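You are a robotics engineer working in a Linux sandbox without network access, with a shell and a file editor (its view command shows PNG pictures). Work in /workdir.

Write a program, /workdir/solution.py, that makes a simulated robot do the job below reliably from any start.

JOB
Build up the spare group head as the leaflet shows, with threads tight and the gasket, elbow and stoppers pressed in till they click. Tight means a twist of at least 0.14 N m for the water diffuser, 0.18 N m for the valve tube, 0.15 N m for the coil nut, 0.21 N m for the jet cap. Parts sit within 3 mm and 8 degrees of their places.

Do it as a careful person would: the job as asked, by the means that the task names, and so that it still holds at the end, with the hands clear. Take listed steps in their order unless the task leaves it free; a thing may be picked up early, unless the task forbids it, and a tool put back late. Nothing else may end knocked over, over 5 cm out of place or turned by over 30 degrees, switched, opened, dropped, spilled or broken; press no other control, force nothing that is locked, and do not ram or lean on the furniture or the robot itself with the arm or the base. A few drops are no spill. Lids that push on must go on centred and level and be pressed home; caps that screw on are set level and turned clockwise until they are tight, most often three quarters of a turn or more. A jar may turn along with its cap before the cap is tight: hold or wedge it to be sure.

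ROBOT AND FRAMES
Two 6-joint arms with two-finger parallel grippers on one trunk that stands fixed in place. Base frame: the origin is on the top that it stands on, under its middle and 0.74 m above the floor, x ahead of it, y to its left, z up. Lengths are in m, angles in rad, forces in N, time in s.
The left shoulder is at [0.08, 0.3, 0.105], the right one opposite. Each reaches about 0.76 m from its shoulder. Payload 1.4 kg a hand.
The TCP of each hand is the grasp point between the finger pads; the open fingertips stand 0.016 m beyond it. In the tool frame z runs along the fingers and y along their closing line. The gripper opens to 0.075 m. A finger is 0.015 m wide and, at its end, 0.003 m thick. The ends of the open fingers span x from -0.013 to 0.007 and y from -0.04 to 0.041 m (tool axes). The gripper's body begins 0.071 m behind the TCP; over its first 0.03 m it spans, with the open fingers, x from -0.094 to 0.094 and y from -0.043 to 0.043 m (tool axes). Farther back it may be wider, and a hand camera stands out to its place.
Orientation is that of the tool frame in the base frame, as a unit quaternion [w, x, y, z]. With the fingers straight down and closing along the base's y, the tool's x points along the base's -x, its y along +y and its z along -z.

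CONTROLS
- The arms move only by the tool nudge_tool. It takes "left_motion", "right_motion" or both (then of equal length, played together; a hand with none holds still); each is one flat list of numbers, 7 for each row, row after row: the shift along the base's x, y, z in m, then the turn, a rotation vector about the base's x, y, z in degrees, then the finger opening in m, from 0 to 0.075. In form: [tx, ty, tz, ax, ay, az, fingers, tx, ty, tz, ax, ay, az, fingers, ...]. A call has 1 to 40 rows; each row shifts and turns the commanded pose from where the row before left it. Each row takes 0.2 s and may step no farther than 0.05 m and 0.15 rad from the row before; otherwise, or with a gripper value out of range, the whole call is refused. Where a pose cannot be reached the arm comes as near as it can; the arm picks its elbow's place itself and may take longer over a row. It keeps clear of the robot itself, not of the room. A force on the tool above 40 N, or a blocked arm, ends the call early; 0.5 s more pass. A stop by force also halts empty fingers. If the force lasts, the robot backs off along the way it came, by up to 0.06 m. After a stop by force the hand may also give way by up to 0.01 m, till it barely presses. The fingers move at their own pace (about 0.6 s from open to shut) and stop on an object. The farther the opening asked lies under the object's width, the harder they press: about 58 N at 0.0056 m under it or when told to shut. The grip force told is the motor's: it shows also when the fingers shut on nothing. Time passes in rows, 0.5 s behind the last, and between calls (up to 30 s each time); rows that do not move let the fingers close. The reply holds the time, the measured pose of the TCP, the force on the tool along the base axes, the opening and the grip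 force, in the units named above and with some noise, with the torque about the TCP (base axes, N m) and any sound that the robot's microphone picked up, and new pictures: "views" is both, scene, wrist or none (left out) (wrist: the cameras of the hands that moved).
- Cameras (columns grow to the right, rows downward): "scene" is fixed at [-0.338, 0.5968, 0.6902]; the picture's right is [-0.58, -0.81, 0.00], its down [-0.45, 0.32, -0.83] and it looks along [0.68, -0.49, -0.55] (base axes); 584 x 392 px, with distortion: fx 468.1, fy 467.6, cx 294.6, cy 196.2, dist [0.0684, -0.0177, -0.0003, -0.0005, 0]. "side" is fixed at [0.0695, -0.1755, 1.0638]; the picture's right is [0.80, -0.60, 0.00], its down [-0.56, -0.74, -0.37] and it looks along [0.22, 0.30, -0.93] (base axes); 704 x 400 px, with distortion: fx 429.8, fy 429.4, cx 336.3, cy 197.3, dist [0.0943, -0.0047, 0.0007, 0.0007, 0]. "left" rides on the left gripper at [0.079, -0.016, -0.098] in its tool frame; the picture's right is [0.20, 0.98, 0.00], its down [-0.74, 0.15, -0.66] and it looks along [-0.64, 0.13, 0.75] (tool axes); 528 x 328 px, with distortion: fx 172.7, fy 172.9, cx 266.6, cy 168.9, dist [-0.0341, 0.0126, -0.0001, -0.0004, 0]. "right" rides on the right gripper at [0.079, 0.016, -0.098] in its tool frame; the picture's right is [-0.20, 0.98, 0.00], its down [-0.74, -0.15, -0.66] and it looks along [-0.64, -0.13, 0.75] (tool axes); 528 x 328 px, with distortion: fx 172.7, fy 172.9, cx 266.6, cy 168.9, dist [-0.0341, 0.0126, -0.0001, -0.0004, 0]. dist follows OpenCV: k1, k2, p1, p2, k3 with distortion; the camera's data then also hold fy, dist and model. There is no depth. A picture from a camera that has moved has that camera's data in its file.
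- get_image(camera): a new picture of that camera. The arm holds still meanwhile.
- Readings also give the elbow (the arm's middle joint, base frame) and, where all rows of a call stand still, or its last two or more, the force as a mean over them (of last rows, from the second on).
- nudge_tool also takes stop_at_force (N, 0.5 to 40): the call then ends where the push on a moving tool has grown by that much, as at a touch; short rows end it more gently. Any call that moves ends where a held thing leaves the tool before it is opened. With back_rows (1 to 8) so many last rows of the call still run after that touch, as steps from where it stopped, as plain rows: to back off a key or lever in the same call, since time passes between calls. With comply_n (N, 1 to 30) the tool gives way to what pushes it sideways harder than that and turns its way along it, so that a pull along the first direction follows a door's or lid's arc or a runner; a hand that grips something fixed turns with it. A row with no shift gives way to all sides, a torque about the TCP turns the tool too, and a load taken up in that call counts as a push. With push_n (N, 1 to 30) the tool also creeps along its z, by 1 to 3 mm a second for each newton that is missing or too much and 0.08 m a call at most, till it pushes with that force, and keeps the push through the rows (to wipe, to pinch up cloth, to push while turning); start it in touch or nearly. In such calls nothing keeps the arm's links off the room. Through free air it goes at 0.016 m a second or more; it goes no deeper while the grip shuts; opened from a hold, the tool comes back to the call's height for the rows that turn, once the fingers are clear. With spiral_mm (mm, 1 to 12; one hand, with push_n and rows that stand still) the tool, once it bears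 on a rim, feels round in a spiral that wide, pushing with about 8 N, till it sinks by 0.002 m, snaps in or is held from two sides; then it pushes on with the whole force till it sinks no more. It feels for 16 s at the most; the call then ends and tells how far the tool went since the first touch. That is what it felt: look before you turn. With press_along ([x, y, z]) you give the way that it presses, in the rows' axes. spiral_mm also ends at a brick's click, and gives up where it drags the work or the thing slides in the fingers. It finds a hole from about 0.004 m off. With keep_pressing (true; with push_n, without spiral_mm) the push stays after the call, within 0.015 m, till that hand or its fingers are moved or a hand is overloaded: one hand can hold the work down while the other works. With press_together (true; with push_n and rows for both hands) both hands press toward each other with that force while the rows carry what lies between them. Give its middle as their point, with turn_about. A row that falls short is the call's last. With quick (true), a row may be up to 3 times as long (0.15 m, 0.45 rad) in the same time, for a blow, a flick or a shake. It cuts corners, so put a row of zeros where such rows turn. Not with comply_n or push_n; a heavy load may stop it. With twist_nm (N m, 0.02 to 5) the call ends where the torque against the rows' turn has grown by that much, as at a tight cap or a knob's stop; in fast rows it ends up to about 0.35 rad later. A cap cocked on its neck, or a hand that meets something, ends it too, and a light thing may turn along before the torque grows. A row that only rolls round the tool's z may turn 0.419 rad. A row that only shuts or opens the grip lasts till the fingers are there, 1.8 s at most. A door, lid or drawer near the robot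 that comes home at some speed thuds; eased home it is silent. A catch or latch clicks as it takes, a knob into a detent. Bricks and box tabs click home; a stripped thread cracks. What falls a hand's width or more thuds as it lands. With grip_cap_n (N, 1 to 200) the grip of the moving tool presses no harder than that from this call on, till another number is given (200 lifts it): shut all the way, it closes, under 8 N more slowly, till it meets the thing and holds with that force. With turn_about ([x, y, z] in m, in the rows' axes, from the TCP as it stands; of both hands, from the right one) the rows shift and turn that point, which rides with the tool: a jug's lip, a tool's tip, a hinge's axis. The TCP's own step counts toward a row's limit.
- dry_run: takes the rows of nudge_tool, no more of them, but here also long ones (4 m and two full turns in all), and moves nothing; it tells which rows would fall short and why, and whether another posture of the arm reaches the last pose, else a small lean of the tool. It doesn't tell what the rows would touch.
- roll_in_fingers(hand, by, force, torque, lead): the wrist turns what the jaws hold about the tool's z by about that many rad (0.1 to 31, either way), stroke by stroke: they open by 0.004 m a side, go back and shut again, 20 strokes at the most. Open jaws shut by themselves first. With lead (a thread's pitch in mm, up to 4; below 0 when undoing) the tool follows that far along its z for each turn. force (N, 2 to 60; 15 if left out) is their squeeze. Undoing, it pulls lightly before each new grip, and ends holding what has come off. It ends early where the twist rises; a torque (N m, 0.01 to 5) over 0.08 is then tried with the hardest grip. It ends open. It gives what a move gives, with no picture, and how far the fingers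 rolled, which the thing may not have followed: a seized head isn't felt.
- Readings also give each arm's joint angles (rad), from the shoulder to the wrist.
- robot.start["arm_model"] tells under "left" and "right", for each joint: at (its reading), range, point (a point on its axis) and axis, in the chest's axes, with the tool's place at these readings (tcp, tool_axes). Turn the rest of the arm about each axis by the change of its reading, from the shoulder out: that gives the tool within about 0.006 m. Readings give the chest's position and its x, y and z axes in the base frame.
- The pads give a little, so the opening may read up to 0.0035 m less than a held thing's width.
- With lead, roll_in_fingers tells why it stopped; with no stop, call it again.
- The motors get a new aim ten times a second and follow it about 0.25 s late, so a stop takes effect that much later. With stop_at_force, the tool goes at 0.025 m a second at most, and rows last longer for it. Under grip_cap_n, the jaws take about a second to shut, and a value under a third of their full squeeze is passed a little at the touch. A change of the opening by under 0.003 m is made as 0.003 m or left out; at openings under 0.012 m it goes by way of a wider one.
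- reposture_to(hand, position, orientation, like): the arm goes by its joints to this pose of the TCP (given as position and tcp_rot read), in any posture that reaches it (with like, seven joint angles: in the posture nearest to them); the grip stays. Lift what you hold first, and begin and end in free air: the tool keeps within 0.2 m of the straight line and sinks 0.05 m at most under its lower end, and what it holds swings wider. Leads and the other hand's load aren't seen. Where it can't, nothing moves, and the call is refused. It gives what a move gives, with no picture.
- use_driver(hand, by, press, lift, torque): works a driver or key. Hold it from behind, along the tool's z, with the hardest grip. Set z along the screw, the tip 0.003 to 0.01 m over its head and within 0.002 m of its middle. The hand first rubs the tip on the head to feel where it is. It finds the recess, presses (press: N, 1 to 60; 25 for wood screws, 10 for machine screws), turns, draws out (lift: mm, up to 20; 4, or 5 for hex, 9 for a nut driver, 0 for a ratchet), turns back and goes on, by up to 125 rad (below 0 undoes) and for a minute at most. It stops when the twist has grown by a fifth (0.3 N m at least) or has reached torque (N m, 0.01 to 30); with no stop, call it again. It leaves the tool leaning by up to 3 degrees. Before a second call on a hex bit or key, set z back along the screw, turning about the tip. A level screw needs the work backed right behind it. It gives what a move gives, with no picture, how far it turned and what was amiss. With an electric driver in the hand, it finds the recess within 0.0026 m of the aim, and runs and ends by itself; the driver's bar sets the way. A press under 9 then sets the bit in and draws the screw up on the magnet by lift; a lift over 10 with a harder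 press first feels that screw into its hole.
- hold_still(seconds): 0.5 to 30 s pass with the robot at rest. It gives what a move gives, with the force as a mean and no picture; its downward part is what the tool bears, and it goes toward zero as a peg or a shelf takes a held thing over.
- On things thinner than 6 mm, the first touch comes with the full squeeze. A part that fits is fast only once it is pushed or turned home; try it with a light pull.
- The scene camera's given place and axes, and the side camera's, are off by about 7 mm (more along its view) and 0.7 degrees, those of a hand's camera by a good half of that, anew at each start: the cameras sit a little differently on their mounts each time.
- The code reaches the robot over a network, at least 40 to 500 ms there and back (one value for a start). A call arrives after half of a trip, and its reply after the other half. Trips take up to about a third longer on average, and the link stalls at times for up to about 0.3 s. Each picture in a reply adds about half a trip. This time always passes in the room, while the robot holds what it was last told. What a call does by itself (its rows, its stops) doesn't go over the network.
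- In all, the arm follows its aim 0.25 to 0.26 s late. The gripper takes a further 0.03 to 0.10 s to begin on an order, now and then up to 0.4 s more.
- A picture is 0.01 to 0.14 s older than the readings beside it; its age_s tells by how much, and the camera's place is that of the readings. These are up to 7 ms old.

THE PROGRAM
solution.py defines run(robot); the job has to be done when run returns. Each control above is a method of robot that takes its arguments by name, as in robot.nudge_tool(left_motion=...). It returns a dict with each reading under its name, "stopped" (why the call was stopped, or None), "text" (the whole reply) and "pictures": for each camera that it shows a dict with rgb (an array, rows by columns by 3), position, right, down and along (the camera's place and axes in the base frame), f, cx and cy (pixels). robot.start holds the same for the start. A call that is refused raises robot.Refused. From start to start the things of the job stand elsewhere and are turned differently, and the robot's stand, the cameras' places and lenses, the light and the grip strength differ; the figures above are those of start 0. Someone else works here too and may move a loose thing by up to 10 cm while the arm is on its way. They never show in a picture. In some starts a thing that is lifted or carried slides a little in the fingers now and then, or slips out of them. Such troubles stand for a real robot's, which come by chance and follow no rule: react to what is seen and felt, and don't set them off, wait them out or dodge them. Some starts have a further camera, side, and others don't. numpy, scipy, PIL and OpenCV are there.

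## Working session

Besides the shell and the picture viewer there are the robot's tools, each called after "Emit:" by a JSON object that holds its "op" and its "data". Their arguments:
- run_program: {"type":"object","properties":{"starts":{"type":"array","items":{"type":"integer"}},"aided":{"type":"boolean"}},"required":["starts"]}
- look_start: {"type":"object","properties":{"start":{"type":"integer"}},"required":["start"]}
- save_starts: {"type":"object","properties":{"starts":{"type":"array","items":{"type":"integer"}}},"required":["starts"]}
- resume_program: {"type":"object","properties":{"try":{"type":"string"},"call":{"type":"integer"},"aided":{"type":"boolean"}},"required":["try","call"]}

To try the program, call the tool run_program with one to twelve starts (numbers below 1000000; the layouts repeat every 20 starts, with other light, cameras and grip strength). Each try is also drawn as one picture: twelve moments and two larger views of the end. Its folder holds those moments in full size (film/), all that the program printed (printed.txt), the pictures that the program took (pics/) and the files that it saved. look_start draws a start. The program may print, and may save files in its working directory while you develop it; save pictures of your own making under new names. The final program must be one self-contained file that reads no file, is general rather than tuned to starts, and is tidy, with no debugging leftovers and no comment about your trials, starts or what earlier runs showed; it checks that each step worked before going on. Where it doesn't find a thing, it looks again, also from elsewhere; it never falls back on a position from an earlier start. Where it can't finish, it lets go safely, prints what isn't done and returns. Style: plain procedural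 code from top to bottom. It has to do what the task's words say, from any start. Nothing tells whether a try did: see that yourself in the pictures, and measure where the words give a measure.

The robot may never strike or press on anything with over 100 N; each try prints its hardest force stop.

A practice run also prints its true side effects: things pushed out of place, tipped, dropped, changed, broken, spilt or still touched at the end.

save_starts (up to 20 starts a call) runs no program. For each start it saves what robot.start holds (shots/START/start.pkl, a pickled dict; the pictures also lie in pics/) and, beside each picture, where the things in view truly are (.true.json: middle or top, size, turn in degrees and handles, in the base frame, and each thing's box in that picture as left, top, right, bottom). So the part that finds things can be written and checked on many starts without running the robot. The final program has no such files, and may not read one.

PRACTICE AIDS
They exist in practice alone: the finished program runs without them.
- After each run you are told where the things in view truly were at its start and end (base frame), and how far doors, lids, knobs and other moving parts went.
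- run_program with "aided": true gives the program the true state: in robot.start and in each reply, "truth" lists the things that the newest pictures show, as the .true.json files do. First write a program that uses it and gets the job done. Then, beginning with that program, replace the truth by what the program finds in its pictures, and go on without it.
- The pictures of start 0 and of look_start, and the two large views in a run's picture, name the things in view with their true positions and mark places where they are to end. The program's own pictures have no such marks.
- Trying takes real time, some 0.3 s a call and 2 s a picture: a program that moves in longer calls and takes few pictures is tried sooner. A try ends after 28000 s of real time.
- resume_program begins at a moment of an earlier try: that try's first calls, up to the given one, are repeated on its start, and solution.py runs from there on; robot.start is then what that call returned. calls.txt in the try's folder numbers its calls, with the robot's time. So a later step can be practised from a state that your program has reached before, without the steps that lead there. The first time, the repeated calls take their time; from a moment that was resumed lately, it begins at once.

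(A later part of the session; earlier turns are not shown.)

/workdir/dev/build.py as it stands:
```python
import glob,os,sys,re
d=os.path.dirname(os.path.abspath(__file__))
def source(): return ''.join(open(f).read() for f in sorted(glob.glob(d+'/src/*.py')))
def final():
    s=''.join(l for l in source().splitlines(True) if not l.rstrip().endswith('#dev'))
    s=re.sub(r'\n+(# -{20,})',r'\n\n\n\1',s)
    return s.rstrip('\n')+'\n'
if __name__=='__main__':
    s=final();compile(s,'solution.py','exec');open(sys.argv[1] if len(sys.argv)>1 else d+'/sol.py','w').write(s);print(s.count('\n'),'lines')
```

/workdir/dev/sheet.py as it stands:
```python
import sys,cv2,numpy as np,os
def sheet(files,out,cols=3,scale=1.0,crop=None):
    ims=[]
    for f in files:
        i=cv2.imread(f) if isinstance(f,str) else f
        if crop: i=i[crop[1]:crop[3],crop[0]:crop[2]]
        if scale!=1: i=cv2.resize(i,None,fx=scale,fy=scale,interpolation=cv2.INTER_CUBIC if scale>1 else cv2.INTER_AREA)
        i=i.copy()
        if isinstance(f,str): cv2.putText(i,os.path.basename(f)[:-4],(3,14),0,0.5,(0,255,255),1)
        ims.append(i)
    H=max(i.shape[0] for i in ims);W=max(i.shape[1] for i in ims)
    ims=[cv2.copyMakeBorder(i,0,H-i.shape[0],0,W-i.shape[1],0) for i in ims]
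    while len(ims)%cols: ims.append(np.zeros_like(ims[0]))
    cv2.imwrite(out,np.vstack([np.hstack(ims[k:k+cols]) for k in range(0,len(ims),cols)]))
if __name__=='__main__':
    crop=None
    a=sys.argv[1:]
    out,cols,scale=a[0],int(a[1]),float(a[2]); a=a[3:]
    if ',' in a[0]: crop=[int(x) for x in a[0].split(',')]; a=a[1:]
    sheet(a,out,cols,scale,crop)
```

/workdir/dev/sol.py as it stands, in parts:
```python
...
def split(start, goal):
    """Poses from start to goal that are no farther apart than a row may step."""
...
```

```bash
cd /workdir; cat dev/src/e_room.py dev/src/f_survey.py
```

```text
# ---------------------------------------------------------------- the room
# Obstacles are kept as a map of heights. job.ground holds the furniture; the head, the trays and the parts are
# drawn on it, and the map is widened by three margins: for the fingertips, the fingers and the rest of the hand.

CELL, CORNER, CELLS = 2, np.array([-200, -800]), (800, 420)
MARGINS = np.array([2, 5, 11])


def cells(points):
    return (np.asarray(points)[..., :2] - CORNER) / CELL


def rim_points(solid):
    corners = circle(solid.middle, solid.radius, 0, 5)[:, :2] if solid.corners is None else solid.corners
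    return out_of_solid(solid, np.array([[*corner, z] for corner in corners for z in (solid.low, solid.high)]))


def built():
    """The head's shape with the parts that are on it."""
    return HEAD + job.added


def loose(*without):
    """The shapes and poses of the parts that lie about."""
    return [(SHAPES[part.name], part.pose) for part in job.parts
            if part.pose is not None and not any(part is other for other in without)]


def rims():
    return [(RIM, body_pose(body)) for body in ("left tray", "right tray")]


def partner(hand):
    return job.hands[hand is job.hands[0]]


def map_room(hand, *without, least=0):
    """Draws the map afresh for this hand, without these parts."""
    heights = np.zeros(CELLS, "f4")
    for body in ("left tray", "right tray"):
        rim = np.round(cells(moved(body_pose(body), rim_points(TRAY[0])[::2]) * 0.98 + body_pose(body)[:3, 3] * 0.02))
        cv2.fillConvexPoly(heights, rim.astype("i4"), FLOOR)
        cv2.polylines(heights, [rim.astype("i4")], True, TRAY[0].high, 2)
    other = partner(hand)
    things = [(built(), body_pose("head")), (ROBOT, at()), (PARKED, at(*parking(other)[:2, 3])), (UPPER_ARM, at(*other.base))]
    solids = [moved(pose, rim_points(solid)) for shape, pose in things + loose(*without) for solid in shape]
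    for points in sorted(solids, key=lambda points: points[:, 2].max()):
        cv2.fillConvexPoly(heights, cv2.convexHull(np.round(cells(points)).astype("i4")), points[:, 2].max())
    heights = np.maximum(np.maximum(heights, least), job.ground)
    job.heights = np.array([cv2.dilate(heights, round_kernel(2 * margin)) + margin - 2 for margin in MARGINS])


def round_kernel(size):
    return cv2.getStructuringElement(cv2.MORPH_ELLIPSE, (int(size) // CELL | 1,) * 2)


def hand_points(hand, width):
    """Points all over the hand, in the tool's frame, each with the number of its margin."""
    points = []
    for z in (15, 11, 8, 2, -4, -12, -20, -30, -40, -50, -62):
        front, back = np.interp(z, [-66, -36, 7, 15], [-92, -47, -7.5, -2]), np.interp(z, [10, 15], [7.5, 2])
        thick = np.interp(z, [-62, -16, 16], [27, 7.6, 3.3])
        points += [[x, side * (width / 2 + y), z, z < -4] for side in (1, -1)
                   for x in np.linspace(front, back, 3 - int(front) // 20)
                   for y in (0, np.interp(x, [front, max(front + 1, -8)], [3 + max(0, -z - 40), thick]))]
    body = grid(np.linspace(-94, 10, 6), np.linspace(-1, 1, 5) * max(43, width / 2 + 28), [-68, -104], [2])
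    camera = grid([60, 80, 100], np.array([-23, 0, 23]) - 16 * hand.side, [-88, -128], [2])
    return np.vstack([points, body, camera])


def clearance(hand, poses, width, least_margin=0, load=None):
    """How well the hand, the wrist and the load keep clear of the map and of the arm itself in each of these poses."""
    points = hand_points(hand, width)
    if load is not None:
        points = np.vstack([points, np.c_[load, np.zeros(len(load))]])
    angles, wrist = arm_shape(hand, poses)
    places = np.hstack([points[:, :3] @ np.swapaxes(poses[:, :3, :3], 1, 2) + poses[:, None, :3, 3], wrist])
    margin = np.r_[np.maximum(points[:, 3], least_margin), [2] * len(WRIST_HULL)].astype(int)
    index = np.clip(cells(places) + 0.5, 0, np.array(CELLS[::-1]) - 1).astype(int)
    return np.minimum((places[..., 2] - job.heights[margin, index[..., 1], index[..., 0]]).min(1), own_room(hand, poses, angles))


def load_points(hand):
    if hand.held is not None:
        return moved(hand.held.grip, np.vstack([rim_points(solid) for solid in SHAPES[hand.held.name]]))


def polar(hand, radius, swing, z, lean):
    return posture([*hand.base + radius * rotation([0, 0, np.radians(swing)])[:2, 0], z], swing, lean)


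def waypoints(hand, ends):
    """Poses to stop at on a way: above its ends, there also drawn in and turned straight, and all round the arm's base."""
    stops = [polar(hand, radius, hand.side * swing, z, lean) for swing in range(-80, 61, 20)
             for radius, z, lean in ((200, 130, 0), (280, 120, 10), (360, 110, 15), (440, 110, 20), (520, 110, 30),
                                     (240, 190, 20), (320, 180, 25), (400, 180, 25), (480, 170, 30))]
    for end, (inward, rise) in itertools.product(ends, [(0, 12), (0, 25), (0, 50), (0, 80), (0, 120),
                                                        (40, 10), (40, 40), (90, 25), (90, 70)]):
        radial = bearing(end[:2, 3] - hand.base)
        place = end[:3, 3] + moved(at(yaw=radial), [-inward, 0, rise])
        stops += [frame(end[:3, :3], place), posture(place, yaw_of(end)), posture(place, radial, 15)]
    return np.array(stops)


def route(hand, goal, width, margin):
    """The shortest way to the goal that keeps clear of everything, as a list of stops; None if there is none."""
    ends, load = np.array([where(hand), goal]), load_points(hand)
    room, stops = clearance(hand, ends, width, margin, load), waypoints(hand, ends)
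    stops = np.vstack([ends, stops[(reach_margin(hand, stops) > 2) & (clearance(hand, stops, width, margin, load) > 0)]])

    @functools.cache
    def passable(first, second):
        poses, least = np.array(glide(hand, stops[first], stops[second], 8)), 0
        for end in {first, second} & {0, 1}:
            least = np.minimum(least, (room[end] - 3) * (norm(poses[:, :2, 3] - ends[end, :2, 3], axis=1) < 6))
        return (clearance(hand, poses, width, margin, load) >= least).all()

    places = np.c_[stops[:, :3, 3], 60 * stops[:, :2, 0]]
    apart = norm(places[:, None] - places, axis=2) + 30
    for _ in range(3000):
        following, way = dijkstra(apart, False, 1, return_predecessors=True)[1], [0]
        while following[way[-1]] >= 0:
            way.append(following[way[-1]])
        blocked = next((leg for leg in zip(way, way[1:]) if not passable(*leg)), None)
        if blocked is None:
            return list(stops[way[1:]]) or None
        apart[blocked] = apart[blocked[::-1]] = 0
    return None


def parking(hand):
    return polar(hand, 240, 45 * hand.side, 170, 10)


def parked(hand):
    return norm(where(hand)[:3, 3] - parking(hand)[:3, 3]) < 30


def way_to(hand, goal, width):
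    """The stops of a clear way to the goal, high above everything if that can be; None if there is no way."""
    for least, margin in ((32, 2), (0, 1)):
        map_room(hand, hand.held, least=least)
        stops = route(hand, goal, width, margin)
        if stops:
            return stops
    return None


def travel(hand, goal, width=None, alone=False, **options):
    """Takes the hand to the goal by a clear way, after parking the other one."""
    if not alone:
        park(partner(hand))
    poses, stops = [where(hand)], way_to(hand, goal, max(width or 0, opening(hand)))
    if stops is None:
        raise Trouble("there is no clear way for the %s arm" % hand.name)
    for stop in stops:
        poses += glide(hand, poses[-1], stop, 28) + [stop]
    note_sag(hand)
    reply = move(hand, *poses[1:-1], pace=48, roll=20, width=width, **options)
    if (np.abs(offset(hand)) > MOST_SAG).any():
        hand.aim, hand.sag = read_pose(hand), np.zeros(6)
    return reply


def park(hand):
    if not parked(hand):
        travel(hand, parking(hand), alone=True)


def strain(hand, poses, width, rise):
    """How awkward each tool pose is, with the way down to it from this height; inf where it is impossible."""
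    cost = np.zeros(len(poses))
    for height in np.linspace(0, rise, 2 + int(rise / 20)):
        lifted = at(z=height) @ poses
        margin, room = reach_margin(hand, lifted), clearance(hand, lifted, width)
        spare = clearance(hand, at(z=8) @ lifted, width + 6, 1)
        cost = np.maximum(cost, np.where((margin > 1.5) & (room > 0), 0, np.inf)
                          + np.maximum(7 - margin, 0) + np.clip(5 - spare, 0, 20) / 3)
    cost += 4 * (clearance(hand, at(x=25) @ poses, width) < -150)
    for pose in hand.balked:
        cost += 20 * (norm((poses - pose)[:, :3] * [100, 100, 100, 1], axis=(1, 2)) < 70)
    angles = np.degrees(arm_shape(hand, poses)[0])
    lean = np.degrees(np.arccos(np.clip(-poses[:, 2, 2], -1, 1)))
    return cost + np.abs(angles[:, 4]) / 15 + (angles[:, 5] / 60) ** 2 + lean / 16 + (lean / 14) ** 2


# ---------------------------------------------------------------- finding the head and the trays

# Where the left hand looks from: x, y, z, heading, lean, opening. The right hand does the mirror image.
LOOKOUTS = [(300, 300, 140, 0, 0, 75), (270, 460, 150, 0, 0, 75), (250, 480, 150, 70, 0, 75), (245, 330, 140, 20, 0, 30),
            (300, 360, 130, -85, 0, 75), (290, 170, 130, -100, 0, 75), (270, 140, 140, 0, 0, 75),
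            (230, 100, 110, -40, 25, 30), (200, 100, 130, 20, 0, 75), (290, 260, 160, 40, 15, 75)]


def chroma(colours):
    """Green against red and blue against green, whatever the brightness."""
    return np.diff(np.log(colours + 8), axis=-1)


def map_points(z, every=2):
    rows, columns = np.mgrid[:CELLS[0]:every, :CELLS[1]:every]
    return np.dstack([CORNER[0] + CELL * columns, CORNER[1] + CELL * rows, z + 0 * rows])


def glimpse(view, points, farthest=520):
    """The picture's colours at these points, and how much each counts."""
    ahead = moved(inv(view.camera), points)
    spots = pixels(view, ahead)
    distance = norm(ahead, axis=-1)
    weight = nearest(view.free, spots) * (ahead[..., 2] > 0.4 * distance) * (distance < farthest) * (250 / distance) ** 3
    return sample(view.image, spots), weight


def learn_tint(hand, views):
    """Notes the table's colour, which is the greenest around, as this hand's camera shows it."""
    points = grid(np.arange(120, 380, 8), np.arange(-500, 500, 8), [0])
    tints = np.vstack([chroma(colours[weight > 0]) for colours, weight in (glimpse(view, points) for view in views)])
    green = tints[:, 0] - tints[:, 1]
    hand.tint = np.median(tints[green > np.percentile(green, 70)], axis=0)
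    for _ in range(3):
        hand.tint = np.median(tints[norm(tints - hand.tint, axis=1) < 0.06], axis=0)


def table_and_blue(view, points):
    """Whether the points look like the table, whether like the trays and the head's plate, and their weights."""
    colours, weight = glimpse(view, points)
    tint = chroma(colours) - view.hand.tint
    return norm(tint, axis=-1) < 0.075, (tint[..., 1] > 0.11) & (tint[..., 0] > -0.17), weight


def colour_maps(views):
    total = np.zeros((3, *map_points(0).shape[:2]), "f4")
    for view in views:
        table, blue, weight = table_and_blue(view, map_points(4))
        total += weight * np.array([table, blue, 1 + 0 * weight])
    return total[:2] / (total[2] + 0.05), total[2] / (total[2] + 0.05)


def best_rectangle(inside, around, halves, allowed):
    """The pose of the rectangle that is best filled by one map and framed by the other."""
    offsets = 2 * CELL * np.dstack(np.mgrid[-42:43, -42:43][::-1])
    best = -np.inf, None
    for yaw in range(-90, 90, 4):
        beyond = (np.abs(offsets @ at(yaw=yaw)[:2, :2]) - halves).max(2)
        kernels = [mask / mask.sum() for mask in (beyond < 0, (beyond > 0) & (beyond < 20))]
        merit = allowed * (cv2.filter2D(inside, -1, kernels[0]) + cv2.filter2D(around, -1, kernels[1]) / 2)
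        cell = np.unravel_index(merit.argmax(), merit.shape)
        best = max(best, (merit[cell], at(*map_points(0)[cell], yaw)), key=lambda choice: choice[0])
    return best[1]


def body_shape(body):
    return built() if body == "head" else TRAY


def in_sight(view, body):
    """How much of the body the picture shows, weighted by how near it is."""
    corners = body_shape(body)[0].corners
    points = grid(*np.linspace(corners.min(0), corners.max(0), 9).T, [10])
    return np.minimum(glimpse(view, moved(body_pose(body), points))[1], 1).mean()


def adjust(views, bodies, method, reaches):
    """Fits the calibration and the bodies' places to all the pictures at once."""
    belief, before = inv(job.doubt), job.state
    for reach in reaches:
        square, pull = belief.copy(), belief @ (before - job.state)
        for view in views:
            place_view(view)
            for body in bodies:
                if in_sight(view, body) > 0.05:
                    slopes, noise = body_doubt(view, body)
                    more = method(view, body_shape(body), body_pose(body), reach)
                    share = slopes.T @ inv(more[0] @ noise + np.eye(6) * max(1, reach / 2) ** 2 * 4)
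                    square, pull = square + share @ more[0] @ slopes, pull + share @ more[1]
        job.state = job.state + np.linalg.solve(square, pull)
    job.doubt = inv(square)
    for view in views:
        place_view(view)


def likeness(views, body, pose, method):
    """How well a body that is put at this pose can be laid on the three pictures that show it best."""
    total = 0
    put_body(body, pose, 10, 4)
    for view in sorted(views, key=lambda view: -in_sight(view, body))[:3]:
        slopes, noise = body_doubt(view, body)
        total += fit([view], body_shape(body), pose, slopes @ job.doubt @ slopes.T + noise, (25, 20, 12, 8, 5, 3), method=method).total
    return total


def find_bodies(views, bodies, radius):
    """Finds these bodies afresh, this far from where they were: roughly by colour, then exactly by their edges."""
    (table, blue), known = colour_maps(views)
    points, filled = map_points(0), known - table + blue / 2
    near = (points[..., 0] > 150) & (points[..., 0] < 420)
    for body, side in (("left tray", 1), ("right tray", -1), ("head", 0)):
        if body in bodies:
            allowed = near & (side * points[..., 1] > 60 if side else np.abs(points[..., 1]) < 300)
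            allowed &= norm(points - body_pose(body)[:3, 3], axis=2) < radius
            rough = best_rectangle(blue if side else filled, table, body_shape(body)[0].corners.max(0), allowed)
            ways = [rough, rough @ at(yaw=90)][:1 + abs(side)]
            put_body(body, max(ways, key=lambda pose: likeness(views, body, pose, by_colour)), 15, 6)
        filled[(np.abs(moved(inv(body_pose(body)), points)[..., :2]) < TRAY[0].corners.max(0)).all(2)] = 0
    adjust(views, bodies, by_colour, (30, 25, 20, 15, 10, 7, 5, 4, 3))
    if "head" in bodies:
        near = [view for view in views if in_sight(view, "head") > 0.15]
        ways = [sum(fit([view], built(), body_pose("head") @ at(yaw=yaw), spread(2, 2, 2, 0.5, 0.5, 0.5)).total
                    for view in near) for yaw in (0, 180)]
        job.state[BODIES["head"]][2] += np.pi * np.argmax(ways)
        adjust(near, ["head"], by_edges, (3, 2, 2))
    for view in views:
        place_view(view)


def within(body, points, grow=0):
    half = body_shape(body)[0].corners.max(0)
    return (np.abs(moved(inv(body_pose(body)), points)[..., :2]) < half + grow).all(-1)


def map_ground(views):
    """Maps the furniture: whatever else covers the table, and the bench that begins behind its far edge."""
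    points, votes = map_points(0, 1), 0
    for view in views:
        table, _, weight = table_and_blue(view, points)
        votes += table * np.minimum(weight, 0.5)
    table = cv2.morphologyEx((votes > 0.3).astype("u1"), cv2.MORPH_OPEN, round_kernel(10))
    _, labels, sizes, _ = cv2.connectedComponentsWithStats(table)
    table = labels == 1 + sizes[1:, cv2.CC_STAT_AREA].argmax()
    x, y = points[..., 0], points[..., 1]
    ends = [np.median((x * table).max(1)[np.abs(y[:, 0] - middle) < 150]) for middle in (-200, 200)]
    beyond = x - np.mean(ends) - y * (ends[1] - ends[0]) / 400
    covered = ~table & (beyond < 0) & (x > 130) & ~np.any([within(body, points, 8) for body in BODIES], axis=0)
    covered = cv2.dilate(cv2.morphologyEx(covered.astype("u1"), cv2.MORPH_OPEN, round_kernel(50)), round_kernel(10))
    inside = CELL * cv2.distanceTransform(covered, cv2.DIST_L2, 3)
    job.ground = np.maximum(covered * np.clip(38 + inside / 2, 48, 105), 400 * (beyond > 22)).astype("f4")
    job.bare = (job.ground == 0) & (beyond < 0) & (x > 110)


def steady(view):
    """Shifts the picture's camera a little, so that the bodies in it lie exactly where they are known to be."""
    belief, tool, shift = inv(2 * JITTER), view.tool, np.zeros(6)
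    bodies = [body for body in BODIES if in_sight(view, body) > 0.05]
    for reach in (5, 3, 2):
        square, pull = belief.copy(), -belief @ shift
        for body in bodies:
            across = -carry_twist(inv(body_pose(body)) @ view.tool)
            more = by_colour(view, body_shape(body), body_pose(body), reach)
            square, pull = square + across.T @ more[0] @ across / 2, pull + across.T @ more[1] / 2
        shift += np.linalg.solve(square, pull)
        view.tool = tool @ twist(shift)
        view.camera = view.tool @ view.mount


def best_views(views, place, most=5):
    points = place + grid([-12, 12], [-12, 12], [12])
    weights = [(glimpse(view, points)[1] * visible(view, points)).mean() for view in views]
    return [views[index] for index in np.argsort(weights)[::-1][:most] if weights[index] > 0.2]
```

```bash
cd /workdir; ls runs/053_start69; awk '/STEP red stopper/{f=1;print;next} /^STEP/{f=0} f' runs/053_start69/notes.txt | grep -vE "^   obs|^    end" | cut -c1-200 | head -90
```

```text
calls.txt
dbg_095_water_diffuser.png
dbg_1000_end.png
dbg_122_shower_cup.png
dbg_158_blue_gasket.png
dbg_190_flow_jet.png
dbg_219_jet_strainer.png
dbg_275_copper_ring.png
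dbg_380_jet_cap.png
dbg_440_valve_seal.png
dbg_470_valve_plunger.png
dbg_537_valve_tube.png
dbg_593_solenoid_coil.png
dbg_626_coil_washer.png
dbg_720_coil_nut.png
dbg_755_drain_elbow.png
film
film.png
ground.pkl
log.pkl
notes.txt
pics
printed.txt
snaps.pkl
solution.py
STEP red stopper 755 clock 1224.9 02:03:56
 plan 755 left cost 11.4 lean 25 direct
  pick m0.52 n67 err [-9.2 -7.2  1.4] yaw 108 tilt 0.1/0
  gripped 766 15.8 49.7 [ 0.1 -0.2 -0.5]
  low m0.10 n41 err [-11.   -6.3  -0.5] yaw 110 tilt 0.1/0
  shut [5.5 0. ]:0.30 m0.08 n41 err [-11.   -6.3  -1.1] yaw 110 tilt 0.2/1
  held [0.5 0. ]:0.30 m0.30 n35 err [ -9.1 -11.4  -1.1] yaw 110 tilt 0.2/1
  held [-1. -0.]:0.21 m0.19 n35 err [ 9.9 -7.7 -4.1] yaw 110 tilt 0.4/1
  held [0. 0.]:0.26 m0.26 n35 err [10.5 -9.  -4.2] yaw 110 tilt 0.4/1
  over 774 <104.1 34.7 z51-71 y-72 t1>
  low 775 [ 0.4 -0.6 12.2] lag 3.2 [-0.9 -0.5  0.4] <105.0 34.2 z49-70 y-72 t1>
  low 776 [ 0.8 -0.   7.7] lag 2.7 [-0.1  0.5  0.5] <105.0 34.2 z45-66 y-72 t1>
  low 777 [1.2 0.1 6.3] lag 5.3 [-0.4  0.1  1.5] <105.0 34.2 z44-64 y-72 t1>
  held up 777 [1.2 0.1 3.3] lag 5.3 <105.0 34.2 z44-64 y-72 t1>
  push 778 [ 0.1 -0.   3.1] [-1.3  0.2  7.4] <105.0 34.2 z44-64 y-72 t1>
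  push 779 [0.1 0.2 2.8] [-4.2  0.6 11.5] <105.0 34.2 z44-64 y-72 t1>
  push 780 [-0.3 -0.6  2.8] [-4.   1.9 12. ] <105.0 34.2 z44-64 y-72 t1>
  push 781 [-0.1 -0.3  2.6] [-5.1  1.9 16.3] <105.0 34.2 z44-64 y-72 t1>
  push 782 [ 0.3 -0.   2.3] [-5.5  1.8 19. ] <105.0 34.2 z44-64 y-72 t1>
  push 783 [0.2 0.2 1.7] [-7.9  1.7 21.8] <105.9 33.8 z44-64 y-72 t1>
  push 784 [-0.2  0.3 -0.7] [-8.2  2.4 22.1] <105.0 34.2 z44-64 y-72 t1>
  push 785 [-0.1  0.3 -1. ] [-9.6  3.  28.5] <105.9 33.8 z44-64 y-72 t1>
  push 786 [-0.1  0.  -1.2] [-10.7   3.6  30.1] <105.9 33.8 z44-64 y-72 t1>
  push 787 [-0.  -0.2 -1.6] [-12.7   4.2  34.4] <105.9 33.8 z44-64 y-72 t1>
  open 789 8.0 <115.0 22.2 z42-63 y-125 t90>
  push 796 [ 1.4 -0.1 12.3] [-0.8 -0.6 -0.2] <115.0 22.2 z42-63 y-125 t90>
  push 797 [-0.7 -0.7  7.1] [ 1.3 -0.6  1.2] <115.0 22.2 z42-63 y-125 t90>
  push 798 [-0.1  0.3  2.5] [ 1.8 -1.2  1.6] <115.0 22.2 z42-63 y-125 t90>
  push 799 [-0.9  0.4 -3.5] [-1.3  0.1 -0.4] <115.0 22.2 z42-63 y-125 t90>
  push 800 [-0.5  0.4 -7.4] [-0.7 -0.1  0.6] <115.0 22.2 z42-63 y-125 t90>
  push 806 [-0.8 -0.5  7.3] [-1.5  1.1 -0.5] <115.0 22.2 z42-63 y-125 t90>
  push 807 [1.4 0.3 4. ] [ 0.6 -0.8  0.9] <115.0 22.2 z42-63 y-125 t90>
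  push 808 [-0.4  0.8 -1.6] [-0.3 -0.4 -0.4] <115.0 22.2 z42-63 y-123 t89>
  push 809 [ 0.3  0.6 -4.7] [-0.3  0.   0.6] <116.4 20.4 z42-62 y-116 t90>
  push 810 [ -0.3   0.  -10.1] [-1.9  0.7  2. ] <116.4 20.4 z42-63 y-112 t90>
TROUBLE 811 the red stopper did not go home <116.4 20.4 z42-63 y-112 t90>
  hue [0.]
  inspect [0. 0. 0. 0. 0. 0. 0. 0. 0. 0. 0. 0.] <116.4 20.4 z42-63 y-112 t90>
  hue [0.15]
  insp 8 m0.04 n0 err [-6.2 -0.5  3. ] yaw 150 tilt 0.0/90
  insp 8 m0.04 n0 err [-6.2 -0.5  3. ] yaw 150 tilt 0.0/90
  inspect [-0.07 -0.02  0.   -0.03 -0.02 -0.01  0.01  0.01 -0.01 -0.02  0.04  0.02] <116.4 20.4 z42-63 y-112 t90>
  elsewhere 0.06 [(array([416., 126.,   8.]), np.float64(0.59))]
TROUBLE 816 the red stopper has fallen off <116.4 20.4 z42-63 y-112 t90>
  candidate [400. 158.  20.] 0.58 <116.4 20.4 z42-63 y-112 t90>
  found red stopper [400. 158.  10.] tilt 180 merit 0.58
TROUBLE 822 neither arm can bring the red stopper to the head <116.4 20.4 z42-63 y-112 t90>
  candidate [410. 125.   8.] 0.22 <116.4 20.4 z42-63 y-112 t90>
  candidate [439. 170.  -0.] 0.17 <116.4 20.4 z42-63 y-112 t90>
  candidate [422. 173.   0.] 0.15 <116.4 20.4 z42-63 y-112 t90>
  candidate [408. 138.   8.] 0.22 <116.4 20.4 z42-63 y-112 t90>
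  candidate [405. 135.   9.] 0.21 <116.4 20.4 z42-63 y-112 t90>
  candidate [422. 121.  20.] 0.17 <116.4 20.4 z42-63 y-112 t90>
  candidate [ 360. -324.    9.] 0.40 <116.4 20.4 z42-63 y-112 t90>
  candidate [ 357. -321.    9.] 0.41 <116.4 20.4 z42-63 y-112 t90>
  candidate [ 360. -324.    9.] 0.38 <116.4 20.4 z42-63 y-112 t90>
  found red stopper [ 356. -311.    9.] tilt 90 merit 0.41
 plan 871 right cost 40.1 lean 90 [284.78   2.1    8.88]
  pick m0.32 n62 err [ -19.1 -500.3  -43.5] yaw 179 tilt 90.0/90
  low 876 [ 0.3 -0.2 19.3] lag -0.7 [ 0.9  0.7 -0.6] <116.4 20.4 z42-63 y-112 t90>
  low 877 [ 0.2  0.4 14.9] lag -1.2 [ 0.2  0.1 -0.8] <116.4 20.4 z42-63 y-112 t90>
  low 878 [ 0.6 -0.3 11.8] lag -0.3 [-0.3  0.1  0.3] <116.4 20.4 z42-63 y-112 t90>
  low 879 [-0.   0.1  9. ] lag 0.9 [ 0.7 -0.7  3.1] <116.4 20.4 z42-63 y-112 t90>
  low 880 [-0.   0.6  8.8] lag 4.7 [-0.7 -0.9  6.9] <116.4 20.4 z42-63 y-112 t90>
  low 881 [0.  0.3 8.6] lag 8.5 [-1.9 -0.9 11.4] <116.4 20.4 z42-63 y-112 t90>
  feel -1.9 m0.41 n70 err [ -19.8 -502.4  -45.3] yaw 179 tilt 90.0/90
  gripped 891 17.3 50.4 [-0.4 -1.4 -1.9]
  low m0.23 n36 err [ -19.6 -502.3  -45.2] yaw 179 tilt 90.0/90
  held [ 0. -2.]:0.21 m0.21 n36 err [ -22.4 -501.4  -16.7] yaw 179 tilt 89.7/90
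  held [0.5 0. ]:0.22 m0.22 n31 err [ -97.1 -192.2   -7.4] yaw -80 tilt 90.8/90
  low 896 [-0.9  0.4 13.4] lag 0.3 [ 1.1 -0.7 -0.7] <116.4 20.4 z42-63 y-112 t90>
  low 897 [0.1 0.6 9.9] lag 0.9 [-0.3  0.2 -0.3] <116.4 20.4 z42-63 y-112 t90>
  low 898 [-0.3  0.5  5.1] lag 0.1 [ 0.5 -0.5  0.1] <116.4 20.4 z42-63 y-112 t90>
  low 899 [ 0.1 -0.1  4.3] lag 3.3 [-0.3 -0.4  2.8] <116.4 20.4 z42-63 y-112 t90>
  low 900 [-0.4  0.3  4. ] lag 7.0 [-0.2 -1.5  4.4] <116.4 20.4 z42-63 y-112 t90>
  open 902 20.0 <116.4 20.4 z42-63 y-112 t90>
  candidate [268.  -1.  -0.] 0.89 <116.4 20.4 z42-63 y-112 t90>
  found red stopper [268.  -1.  10.] tilt 0 merit 0.89
 plan 907 left cost 7.7 lean 5 direct
  pick m0.60 n53 err [-108.2 -192.1  -42.6] yaw 88 tilt 0.0/90
  gripped 917 15.8 50.1 [ 0.8 -0.9 -1.4]
  low m0.43 n31 err [-108.2 -191.7  -42.8] yaw 88 tilt 0.2/90
  held [0.5 0. ]:0.40 m0.40 n31 err [-107.6 -191.5  -14.3] yaw 88 tilt 0.1/90
  held [ 2. -0.]:0.25 m0.15 n31 err [-6.9  0.4 18.2] yaw 30 tilt 0.3/90
  held [ 0.  -3.5]:0.34 m0.20 n30 err [-9.5  0.2  5.4] yaw 29 tilt 0.2/90
  over 925 <116.9 19.1 z42-63 y-110 t90>
  low 926 [ 0.4 -0.4 12.6] lag 3.6 [ 0.3 -1.4  4.2] <116.9 19.1 z42-63 y-110 t90>
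  low 927 [ 0.6  0.6 12.2] lag 7.1 [-0.4 -0.4  6.7] <117.3 20.0 z42-63 y-110 t90>
  held up 927 [0.6 0.6 9.2] lag 7.1 <117.3 20.0 z42-63 y-110 t90>
  low 929 [-0.6  0.5  6.4] lag 5.3 [-0.6  0.4  3.7] <187.3 15.1 z0-20 y-43 t0>
```

```bash
cd /workdir; awk '/STEP red stopper/{f=1;print;next} /^STEP/{f=0} f' runs/053_start66/notes.txt | grep -vE "^   obs|^    end" | cut -c1-200 | head -90; cat dev/tools.py
```

```text
STEP red stopper 789 clock 1356.8 02:05:58
 plan 789 right cost 14.9 lean 20 direct
  pick m0.64 n51 err [-90.   88.3   5.7] yaw 28 tilt 0.0/0
  gripped 795 15.1 57.9 [-0.3 -0.4 -0.3]
  low m0.48 n29 err [-90.7  88.3   5.8] yaw 28 tilt 0.0/0
  held [ 0. -2.]:0.44 m0.43 n29 err [-90.4  87.5  34.6] yaw 28 tilt 0.3/0
  held [ 0. -2.]:0.49 m0.47 n29 err [ 21.7 520.2  59.7] yaw -116 tilt 0.3/0
  held [-0.5 -0. ]:0.46 m0.44 n27 err [ 19.2 518.2  48.6] yaw -116 tilt 0.7/0
  over 804 <-51.1 -457.4 z0-20 y-43 t0>
  low 805 [0.8 0.8 9. ] lag 0.0 [ 0.5  2.1 -0.1] <-51.1 -457.4 z0-20 y-43 t0>
  low 806 [0.6 1.1 8.6] lag 3.7 [0.9 2.6 2.8] <-51.1 -457.4 z0-20 y-43 t0>
  low 807 [0.8 0.  7.8] lag 6.8 [-0.1 -1.3  1.1] <-51.1 -457.4 z0-20 y-43 t0>
  held up 807 [0.8 0.  4.8] lag 6.8 <-51.1 -457.4 z0-20 y-43 t0>
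  held up 808 [1.9 0.2 5.3] lag 7.3 <-51.1 -457.4 z0-20 y-43 t0>
  held up 809 [1.8 0.3 5.3] lag 7.3 <-51.1 -457.4 z0-20 y-43 t0>
  held up 810 [1.7 0.5 5.3] lag 7.3 <-51.1 -457.4 z0-20 y-43 t0>
  push 811 [ 0.1 -0.5  4.2] [-1.  -0.7  3.6] <-51.1 -457.4 z0-20 y-43 t0>
  push 812 [ 0.3 -0.2  4. ] [-0.3  0.3  5.1] <-51.1 -457.4 z0-20 y-43 t0>
  push 813 [ 0.6 -0.2  3.8] [-0.7  0.5  7.5] <-51.1 -457.4 z0-20 y-43 t0>
  push 814 [0.1 0.2 3.5] [-0.8  0.2  8.7] <-51.1 -457.4 z0-20 y-43 t0>
  push 815 [ 0.2 -0.   3.2] [-1.   0.1 10. ] <-51.1 -457.4 z0-20 y-43 t0>
  push 816 [ 0.  -0.3  3.1] [-2.1  1.8 12.1] <-51.1 -457.4 z0-20 y-43 t0>
  push 817 [-0.2 -0.2  2.7] [-3.7  0.6 11.3] <-51.1 -457.4 z0-20 y-43 t0>
  push 818 [-0.5 -0.   2. ] [-4.6  0.2 13.9] <-51.1 -457.4 z0-20 y-43 t0>
  push 819 [-0.6  0.2  1.6] [-4.5 -1.9 14.9] <-51.1 -457.4 z0-20 y-43 t0>
  #820 nudge_tool: heard: snap
  push 820 [-0.5 -0.1  0.7] [-5.2  0.6 17.1] <-51.1 -457.4 z0-20 y-43 t0>
  open 822 8.1 <-51.1 -457.4 z0-20 y-43 t0>
DONE red stopper <-51.1 -457.4 z0-20 y-43 t0>
STEP red stopper 822 clock 1424.8 02:08:31
 plan 822 right cost 27.2 lean 40 direct
  pick m0.49 n73 err [-1.3 -1.6  0.2] yaw 28 tilt 0.1/0
  gripped 828 15.3 57.9 [ 0.4  0.1 -0.1]
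  low m0.31 n56 err [-1.2 -1.4  0.1] yaw 28 tilt 0.0/0
  held [0. 0.]:0.45 m0.45 n56 err [-0.6 -1.3 -0.1] yaw 28 tilt 0.2/0
  held [0. 0.]:0.44 m0.44 n56 err [-4.8  6.1  2.2] yaw 29 tilt 0.2/1
  held [0. 0.]:0.39 m0.39 n55 err [-5.7  5.8  0.9] yaw 29 tilt 0.7/1
  over 836 <107.4 -31.9 z46-66 y52 t1>
  low 837 [ 0.6  1.2 12.6] lag 3.7 [0.3 0.7 0.7] <108.9 -30.2 z46-67 y52 t1>
  low 838 [0.3 0.2 9.1] lag 4.1 [-0.1 -0.6  0.9] <107.7 -30.9 z43-63 y52 t1>
  low 839 [ 1.1 -0.6  7. ] lag 6.0 [-0.1  0.2  0.7] <108.6 -31.2 z41-61 y52 t0>
  held up 839 [ 1.1 -0.6  4. ] lag 6.0 <108.6 -31.2 z41-61 y52 t0>
  low 841 [0.5 0.6 4.5] lag 7.5 [ 0.5 -0.9  3. ] <109.6 -31.4 z38-58 y52 t0>
  held up 841 [0.5 0.6 1.5] lag 7.5 <109.6 -31.4 z38-58 y52 t0>
  push 842 [-0.1 -0.1  0.8] [-1.9 -3.1  3.5] <109.6 -31.4 z38-58 y52 t1>
  push 843 [ 0.5 -0.4  0.6] [-3.4 -3.8  4.8] <109.6 -31.4 z38-58 y51 t0>
  push 844 [-0.   0.1  0.5] [-2.8 -4.   9.1] <109.6 -31.4 z38-58 y51 t0>
  push 845 [ 0.2 -0.1  0.1] [-4.9 -4.7 11.4] <109.6 -31.4 z38-58 y51 t0>
  push 846 [-0.   0.3 -0.1] [-5.2 -5.6 12.8] <109.6 -31.4 z38-58 y51 t0>
  push 847 [ 0.5  0.  -0.7] [-6.8 -7.9 13.5] <109.6 -31.4 z38-58 y51 t0>
  push 848 [ 0.6  0.1 -0.9] [-7.6 -8.9 17.2] <109.6 -31.4 z38-58 y51 t0>
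  open 850 8.0 <109.6 -31.4 z38-58 y51 t0>
TROUBLE 850 the red stopper did not go home <109.6 -31.4 z38-58 y51 t0>
  hue [0.]
  inspect [0. 0. 0. 0. 0. 0. 0. 0. 0. 0. 0. 0.] <109.6 -31.4 z38-58 y51 t0>
  hue [0.78]
  insp 0 m0.54 n0 err [-6.2  3.7 -1. ] yaw 30 tilt 0.0/0
  insp 0 m0.54 n0 err [-6.2  3.7 -1. ] yaw 30 tilt 0.0/0
  inspect [0.41 0.5  0.54 0.48 0.44 0.38 0.32 0.28 0.24 0.2  0.17 0.16] <109.6 -31.4 z38-58 y51 t0>
  elsewhere 0.81 []
TROUBLE 856 the red stopper did not go home <109.6 -31.4 z38-58 y51 t0>
  hue [0.]
  inspect [0. 0. 0. 0. 0. 0. 0. 0. 0. 0. 0. 0.] <109.6 -31.4 z38-58 y51 t0>
  hue [0.74]
  insp 0 m0.54 n0 err [-6.1  3.7 -1. ] yaw 30 tilt 0.0/0
  insp 0 m0.54 n0 err [-6.1  3.7 -1. ] yaw 30 tilt 0.0/0
  inspect [0.39 0.48 0.54 0.47 0.43 0.35 0.29 0.24 0.2  0.17 0.15 0.14] <109.6 -31.4 z38-58 y51 t0>
  elsewhere 0.79 []
TROUBLE 861 the red stopper did not go home <109.6 -31.4 z38-58 y51 t0>
  hue [0.]
  inspect [0. 0. 0. 0. 0. 0. 0. 0. 0. 0. 0. 0.] <109.6 -31.4 z38-58 y51 t0>
  hue [0.75]
  insp 0 m0.55 n0 err [-6.1  3.7 -1. ] yaw 30 tilt 0.0/0
  insp 0 m0.55 n0 err [-6.1  3.7 -1. ] yaw 30 tilt 0.0/0
  inspect [0.37 0.48 0.55 0.5  0.45 0.4  0.33 0.26 0.22 0.19 0.17 0.16] <109.6 -31.4 z38-58 y51 t0>
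  elsewhere 0.81 []
TROUBLE 866 the red stopper did not go home <109.6 -31.4 z38-58 y51 t0>
  hue [0.]
  inspect [0. 0. 0. 0. 0. 0. 0. 0. 0. 0. 0. 0.] <109.6 -31.4 z38-58 y51 t0>
  hue [0.77]
  insp 0 m0.54 n0 err [-6.   3.7 -1. ] yaw 30 tilt 0.0/0
  insp 0 m0.54 n0 err [-6.   3.7 -1. ] yaw 30 tilt 0.0/0
  inspect [0.36 0.46 0.54 0.5  0.46 0.39 0.32 0.25 0.21 0.18 0.15 0.14] <109.6 -31.4 z38-58 y51 t0>
  elsewhere 0.81 []
TROUBLE 871 the red stopper did not go home <109.6 -31.4 z38-58 y51 t0>
  hue [0.]
  inspect [0. 0. 0. 0. 0. 0. 0. 0. 0. 0. 0. 0.] <109.6 -31.4 z38-58 y51 t0>
  hue [0.8]
  insp 0 m0.55 n0 err [-6.   3.7 -1. ] yaw 30 tilt 0.0/0
  insp 0 m0.55 n0 err [-6.   3.7 -1. ] yaw 30 tilt 0.0/0
import sys,os,pickle,json,glob,copy
sys.path.insert(0,'/workdir/dev')
import build
for _f in sorted(glob.glob('/workdir/dev/src/*.py')): exec(compile(open(_f).read(),_f,'exec'),globals())
from sheet import sheet
np.set_printoptions(precision=2,suppress=True,linewidth=170)
def load(fn):
    out=[];f=open(fn,'rb')
    while True:
        try: out.append(pickle.load(f))
        except EOFError: return out
def offline(start):
    start_job(SimpleNamespace(start=start));del job.robot;job.left,job.right=job.hands
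def view_of(r,h):
    job.reply={**job.reply,**r};return new_view(getattr(job,h),r)
def draw(view,items,scale=3,crop=None,rot=True,label=''):
    im=np.clip(view.image[...,::-1],0,255).astype('u1');x0=y0=0
    if crop is not None:
        x0,y0,x1,y1=[int(v) for v in crop];x0,y0=int(np.clip(x0,-300,528)),int(np.clip(y0,-300,328));x1,y1=x0+int(crop[2]-crop[0]),y0+int(crop[3]-crop[1])
        im=cv2.copyMakeBorder(im,400,400,400,400,0)[y0+400:y1+400,x0+400:x1+400]
    im=cv2.resize(im,None,fx=scale,fy=scale,interpolation=cv2.INTER_CUBIC)
    for k,it in enumerate(items):
        if isinstance(it,tuple):
            uv=project(view,moved(it[1],outline(view,it[0],it[1],2.5)[:,:3]));uv=uv[nearest(view.free,uv)]
        else: uv=it
        for u in uv:
            if np.abs(u).max()<2500: cv2.circle(im,tuple((((u-[x0,y0]+.5)*scale-.5)*16).astype(int)),12,[(255,0,255),(0,0,255),(0,255,255),(255,255,0)][k%4],-1,cv2.LINE_AA,4)
    if rot: im=cv2.rotate(im,cv2.ROTATE_180)
    if label: cv2.putText(im,label,(2,12),0,.45,(0,255,255),1)
    return im
def around(view,items,point,half=30,size=240,label=''):
    u=project(view,np.array(point,float));return draw(view,items,size/(2*half),(u[0]-half,u[1]-half,u[0]+half,u[1]+half),label=label)
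class Logged:
    """Passes calls to the robot and keeps them in log.pkl."""
    def __init__(s,robot,first=0): s.r=robot;s.n=first;s.Refused=robot.Refused;s.start=robot.start;s.put('start',{},robot.start)
    def put(s,name,kw,r):
        r={**r,'pictures':{k:v for k,v in r.get('pictures',{}).items() if name!='start' or k in('left','right')}}
        with open('log.pkl','ab') as f: pickle.dump((s.n,name,kw,r),f)
    def __getattr__(s,name):
        def call(**kw):
            snap(s.n);r=getattr(s.r,name)(**kw);s.n+=1;s.put(name,kw,r)
            t=extra_text(r);job.truths=(getattr(job,'truths',[])+[r['truth']])[-1:] if r.get('truth') else getattr(job,'truths',[])
            if t: note(f'  #{s.n} {name}:',t)
            return r
        return call
def extra_text(r): return ' | '.join(l for l in r['text'].split('\n') if not l.startswith(('clock','left_','right_','chest','left joints','right joints','truth','stops so far')))
def note(*a):
    if not hasattr(job,'robot'): return print(*a)
    with open('notes.txt','a') as f: print(*a,file=f)
def checkpoint(name):
    d={k:v for k,v in vars(job).items() if k not in('robot','views')};d['reply']={k:v for k,v in job.reply.items() if k!='pictures'}
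    pickle.dump((job.robot.n,d),open(f'cp_{name}.pkl','wb'));note('CHECKPOINT',name,'call',job.robot.n)
def restore(robot,path):
    n,d=pickle.load(open('/workdir/runs/'+path,'rb'));vars(job).update(d);job.robot=Logged(robot,n);job.reply={**job.reply,**robot.start}
def truth(name,r=None):
    t=(r or job.reply).get('truth');t=t.get('things',t) if isinstance(t,dict) else t
    return [x for x in t or [] if x['name']==name]
def show(hand,tag=''):
    W=where(hand);e=untwist(read_pose(hand)@inv(hand.aim))[3:]
    note(f'#{job.robot.n}',tag,hand.name[0],W[:3,3].round(1),'lag',(read_pose(hand)[:3,3]-hand.aim[:3,3]).round(1),np.degrees(e).round(1),'F',force(hand),'M',job.reply[hand.name+'_wrist_torque'],'w',round(opening(hand),1),job.reply[hand.name+'_grasp_force'])
def save(im,name): cv2.imwrite(name+'.png',im)
DBG=[]
def DEBUG(view,part,found,tag):
    t=truth(part.name);P=found.pose;c=moved(P,[0,0,max(s.high for s in SHAPES[part.name])/2])
    if t: t=min(t,key=lambda t:norm(1000*np.array(t['centre'])-c))
    note(f'  {tag} m{found.match:.2f} n{found.count:.0f}',*(['err',(c-1000*np.array(t['centre'])).round(1),'yaw %.0f tilt %.1f/%d'%(wrap(yaw_of(P)-t['yaw']),tilt_of(P),t['tilt'])] if t else []))
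    half=max(s.radius for s in SHAPES[part.name])*1.5+18
    DBG.append(around(view,[(SHAPES[part.name],P)],c,half,260,f'{job.robot.n} {tag} {found.match:.2f}'))
def true_local(name,r=None):
    if not truth(name,r): return ''
    H=truth('spare group head',r) or [job.true_head];job.true_head=H=H[0];H=at(1000*H['centre'][0],1000*H['centre'][1],0,H['yaw'])
    return ' '.join('<%.1f %.1f z%d-%d y%d t%d>'%(*moved(inv(H),1000*np.array(t['centre']))[:2],*np.round(1000*np.array(t['foot_top_z'])),round(wrap(t['yaw']-yaw_of(H))),t['tilt']) for t in truth(name,r))
def true_parts(things):
    out=[]
    for t in things:
        if t['name'] in SHAPES:
            P=at(1000*t['centre'][0],1000*t['centre'][1],1000*t['foot_top_z'][0],t['yaw'])
            P=P@at(y={'solenoid coil':5,'drain elbow':-6.5}.get(t['name'],0));out.append(SimpleNamespace(name=t['name'],pose=P))
    return out
def part_named(name,k=0): return [p for p in job.parts if p.name==name][k]

def snap(n):
    d={k:v for k,v in vars(job).items() if k not in('robot','views','heights','ground','bare','truths')};d['reply']={k:v for k,v in job.reply.items() if k!='pictures'}
    with open('snaps.pkl','ab') as f: pickle.dump((n,d),f)
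    if hasattr(job,'bare') and not os.path.exists('ground.pkl'): pickle.dump((job.ground,job.bare),open('ground.pkl','wb'))
def survey_log(k):
    """Start, views and true things of a logged survey."""
    log=load((glob.glob('/workdir/runs/03[12]_start%d/log.pkl'%k))[0]);start=log[0][3];offline(start);views=[];T={}
    for n,nm,kw,r in log:
        job.reply={**job.reply,**r}
        for h in('left','right'):
            if h in r['pictures']: views.append(new_view(getattr(job,h),r))
        t=r.get('truth') or [];t=t.get('things',t) if isinstance(t,dict) else t
        for x in t: T[x['name'],tuple(np.round(x['centre'],2))]=x
    return views,list(T.values())
def VERBOSE(*a): pass
def true_head(T):
    H=[t for t in T if t['name']=='spare group head'][0];return at(1000*H['centre'][0],1000*H['centre'][1],0,H['yaw'])
def calibrated(k):
    views,T=survey_log(k);job.state,job.doubt,job.left.tint,job.right.tint=pickle.load(open(f'/tmp/cal/{k}.pkl','rb'))
    for v in views: aim_view(v)
    return views,T
def local_truth(views,T):
    """True parts, moved into the estimated world by a shift per tray that fits best."""
    parts=true_parts(T);G=body_pose('head')@inv(true_head(T))
    for side in(1,-1):
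        own=[p for p in parts if side*(p.pose[1,3]-body_pose('head')[1,3])>0];sh=grid(span(20,1.5),span(20,1.5));tot=0
        for p in own:
            p.pose=G@p.pose
            if p.name in('water diffuser','valve seal','blue gasket','coil nut','coil washer','copper ring'):
                tot=tot+scores(best_views(views,p.pose[:3,3]),SHAPES[p.name],p.pose,[at(*s)@p.pose for s in sh],4)[0]
        for p in own: p.pose=at(*sh[tot.argmax()])@p.pose
    return parts

def FOUND(part,found):
    if hasattr(job,'robot'): note('  found',part.name,middle_of(part).round(),'tilt %.0f merit %.2f'%(tilt_of(part.pose),found.merit))
def OBSERVED(view,body,found,change,chi):
    note('   obs',body,'m%.2f n%d'%(found.match,found.count),np.r_[change[:3],np.degrees(change[3:])].round(1),'chi %.0f'%chi)
import time,traceback
def STEP(p): job.current=p;note('STEP',p.name,job.robot.n,'clock',job.reply['clock'],time.strftime('%H:%M:%S'))
def DONE(p): note('DONE',p.name,true_local(p.name));flush(8,p.name)
def flush(cols=8,name='end'):
    snap(job.robot.n)
    if DBG: sheet(DBG,'dbg_%03d_%s.png'%(job.robot.n,name.replace(' ','_')),min(cols,len(DBG)))
    DBG.clear()
def my_start(): return int(os.getcwd().split('start')[-1])
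def dev_run(robot):
    try: run(Logged(robot))
    except Exception: note('FAILED',traceback.format_exc()[-1200:]);raise
    finally: flush();note('END',job.robot.n,job.reply['clock'],[p.name for p in job.parts])
def resume(robot,run,n):
    """State just before call n+1 of that run (e.g. '034_start3')."""
    run='/workdir/runs/'+run;d=dict(load(run+'/snaps.pkl'))[n];vars(job).update(d)
    job.ground,job.bare=pickle.load(open(run+'/ground.pkl','rb'));job.left,job.right=job.hands
    for p in job.parts: p.how=min([h for h in LEAFLET if h.name==p.name],key=lambda h:abs(h.seat[1,3]-p.how.seat[1,3]))
    for p in job.parts: p.askew=getattr(p,'askew',False);p.misses=getattr(p,'misses',0)
    for s in job.added: s.frame=getattr(s,'frame',None)
    for h in job.hands: h.balked=getattr(h,"balked",[]);h.limits[2]=ELBOW_RANGE
    for h in job.hands: h.aim,h.width=vars(h).pop('last_aim',h.aim),vars(h).pop('last_width',h.width)
    if robot: job.robot=Logged(robot,n);job.reply={**job.reply,**robot.start}
def dev_resume(robot,run,n,count=99):
    resume(robot,run,n)
    try:
        for p in list(job.parts)[:count]: STEP(p);fit_part(p);DONE(p)
        finish()
    except Exception: note('FAILED',traceback.format_exc()[-1200:])
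    finally: flush();note('END',job.robot.n,job.reply['clock'],[p.name for p in job.parts])
_LOGS={}
def view_at(run,n,hand=None):
    """The picture of call n with the job's state just after it."""
    d='/workdir/runs/'+run
    if run not in _LOGS: _LOGS.clear();_LOGS[run]=({e[0]:e[3] for e in load(d+'/log.pkl')},dict(load(d+'/snaps.pkl')))
    log,snaps=_LOGS[run];vars(job).update(snaps[n]);job.left,job.right=job.hands;job.reply={**job.reply,**log[n]}
    for s in job.added: s.frame=getattr(s,'frame',None)
    return new_view(getattr(job,hand or list(log[n]['pictures'])[0]),log[n])
def surveyed(k):
    """The survey's views and job state of layout k, as t29 left them."""
    views,T=survey_log(k);d=pickle.load(open(f'/tmp/cal/j{k}.pkl','rb'));hands=job.hands
    for h,g in zip(hands,d['hands']): h.tint=g.tint
    for key in('state','doubt','ground','bare'): setattr(job,key,d[key])
    for p,q in zip(job.parts,d['parts']): p.pose=q.pose
    for v in views: aim_view(v)
    return prepare(views),T
def run_survey(run):
    """The survey's prepared views of that run, with the job's state just after the survey."""
    log=load('/workdir/runs/'+run+'/log.pkl');n=int([l for l in open('/workdir/runs/'+run+'/notes.txt') if l.startswith('STEP')][0].split()[3])
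    resume(None,run,n);views=[];T={}
    for k,nm,kw,r in log[:n+1]:
        job.reply={**job.reply,**r};views+=[new_view(getattr(job,h),r) for h in('left','right') if h in r['pictures']]
        t=r.get('truth') or [];t=t.get('things',t) if isinstance(t,dict) else t
        for x in t: T[x['name'],tuple(np.round(x['centre'],2))]=x
    return prepare(views),list(T.values())
def strip(rows,fn='/tmp/z.png',size=240): cv2.imwrite(fn,np.vstack([np.hstack([cv2.resize(i,(size,size)) for i in r]+[np.zeros((size,size,3),'u1')]*(max(map(len,rows))-len(r))) for r in rows]))
```

```bash
cd /workdir; cat > /tmp/c1.py <<'E'
import glob,re
for d in sorted(glob.glob('/workdir/runs/0[45]*_start*')):
    try: L=open(d+'/notes.txt').read().split('\n')
    except: continue
    cur=None;pushes=[];snap=False
    for l in L:
        if l.startswith('STEP'): cur=l.split()[1:3]
        if l.startswith(' plan'): plan=l
        if cur and cur[1] in('stopper','elbow'):
            if l.startswith('  over'): pushes=[];snap=False;act=True
            if 'snap' in l or 'click' in l: snap=True
            if l.startswith('  push'): pushes.append(l)
            if (l.startswith('  open') or l.startswith('TROUBLE')) and pushes:
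                m=re.findall(r'\[([^\]]*)\]',pushes[-1])
                if not snap: print(d[-11:],cur[1],'lean',plan.split('lean')[1][:4],len(pushes),m,pushes[-1].split(']')[-1][:70],'|',l[:50])
                pushes=[]
E
python /tmp/c1.py
```

```text
049_start43 stopper lean  0 d 16 ['-0.2  0.4 -7.3', '-1.  -0.3 30. ']  <110.5 -33.1 z41-65 y113 t11> |   open 805 <108.3 -32.8 z38-58 y113 t0>
049_start49 stopper lean  30  12 [' 0.2 -1.  -4.6', '-16.7   7.7  34.2']  <108.9 -33.2 z39-59 y-102 t2> |   open 842 <108.9 -33.2 z38-58 y-101 t0>
052_start63 stopper lean  50  12 ['-3.3 -1.2 -2.5', '14.4 11.3 30.2']  <109.6 31.4 z37-57 y108 t0> | TROUBLE 1077 stopped in row 3 (left hand): the for
052_start63 stopper lean  50  15 ['-4.  -1.3 -4.7', '14.8 13.1 30.6']  <109.6 31.4 z37-57 y108 t0> | TROUBLE 1106 stopped in row 3 (left hand): the for
053_start66 stopper lean  40  7 [' 0.6  0.1 -0.9', '-7.6 -8.9 17.2']  <109.6 -31.4 z38-58 y51 t0> |   open 850 8.0 <109.6 -31.4 z38-58 y51 t0>
053_start69 stopper lean  25  10 ['-0.  -0.2 -1.6', '-12.7   4.2  34.4']  <105.9 33.8 z44-64 y-72 t1> |   open 789 8.0 <115.0 22.2 z42-63 y-125 t90>
053_start69 stopper lean  25  10 [' -0.3   0.  -10.1', '-1.9  0.7  2. ']  <116.4 20.4 z42-63 y-112 t90> | TROUBLE 811 the red stopper did not go home <116.4
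053_start69 stopper lean  5 d 12 ['-1.5  1.8 -3.3', '-7.2 -0.4 35.5']  <187.3 15.1 z0-20 y-43 t0> |   open 943 8.0 <187.3 15.1 z0-20 y-43 t0>
053_start69 stopper lean  5 d 10 [' 0.1 -0.5 -9.8', '-0.6 -0.7  0. ']  <187.3 15.1 z0-20 y-43 t0> | TROUBLE 967 the red stopper did not go home <187.3
```

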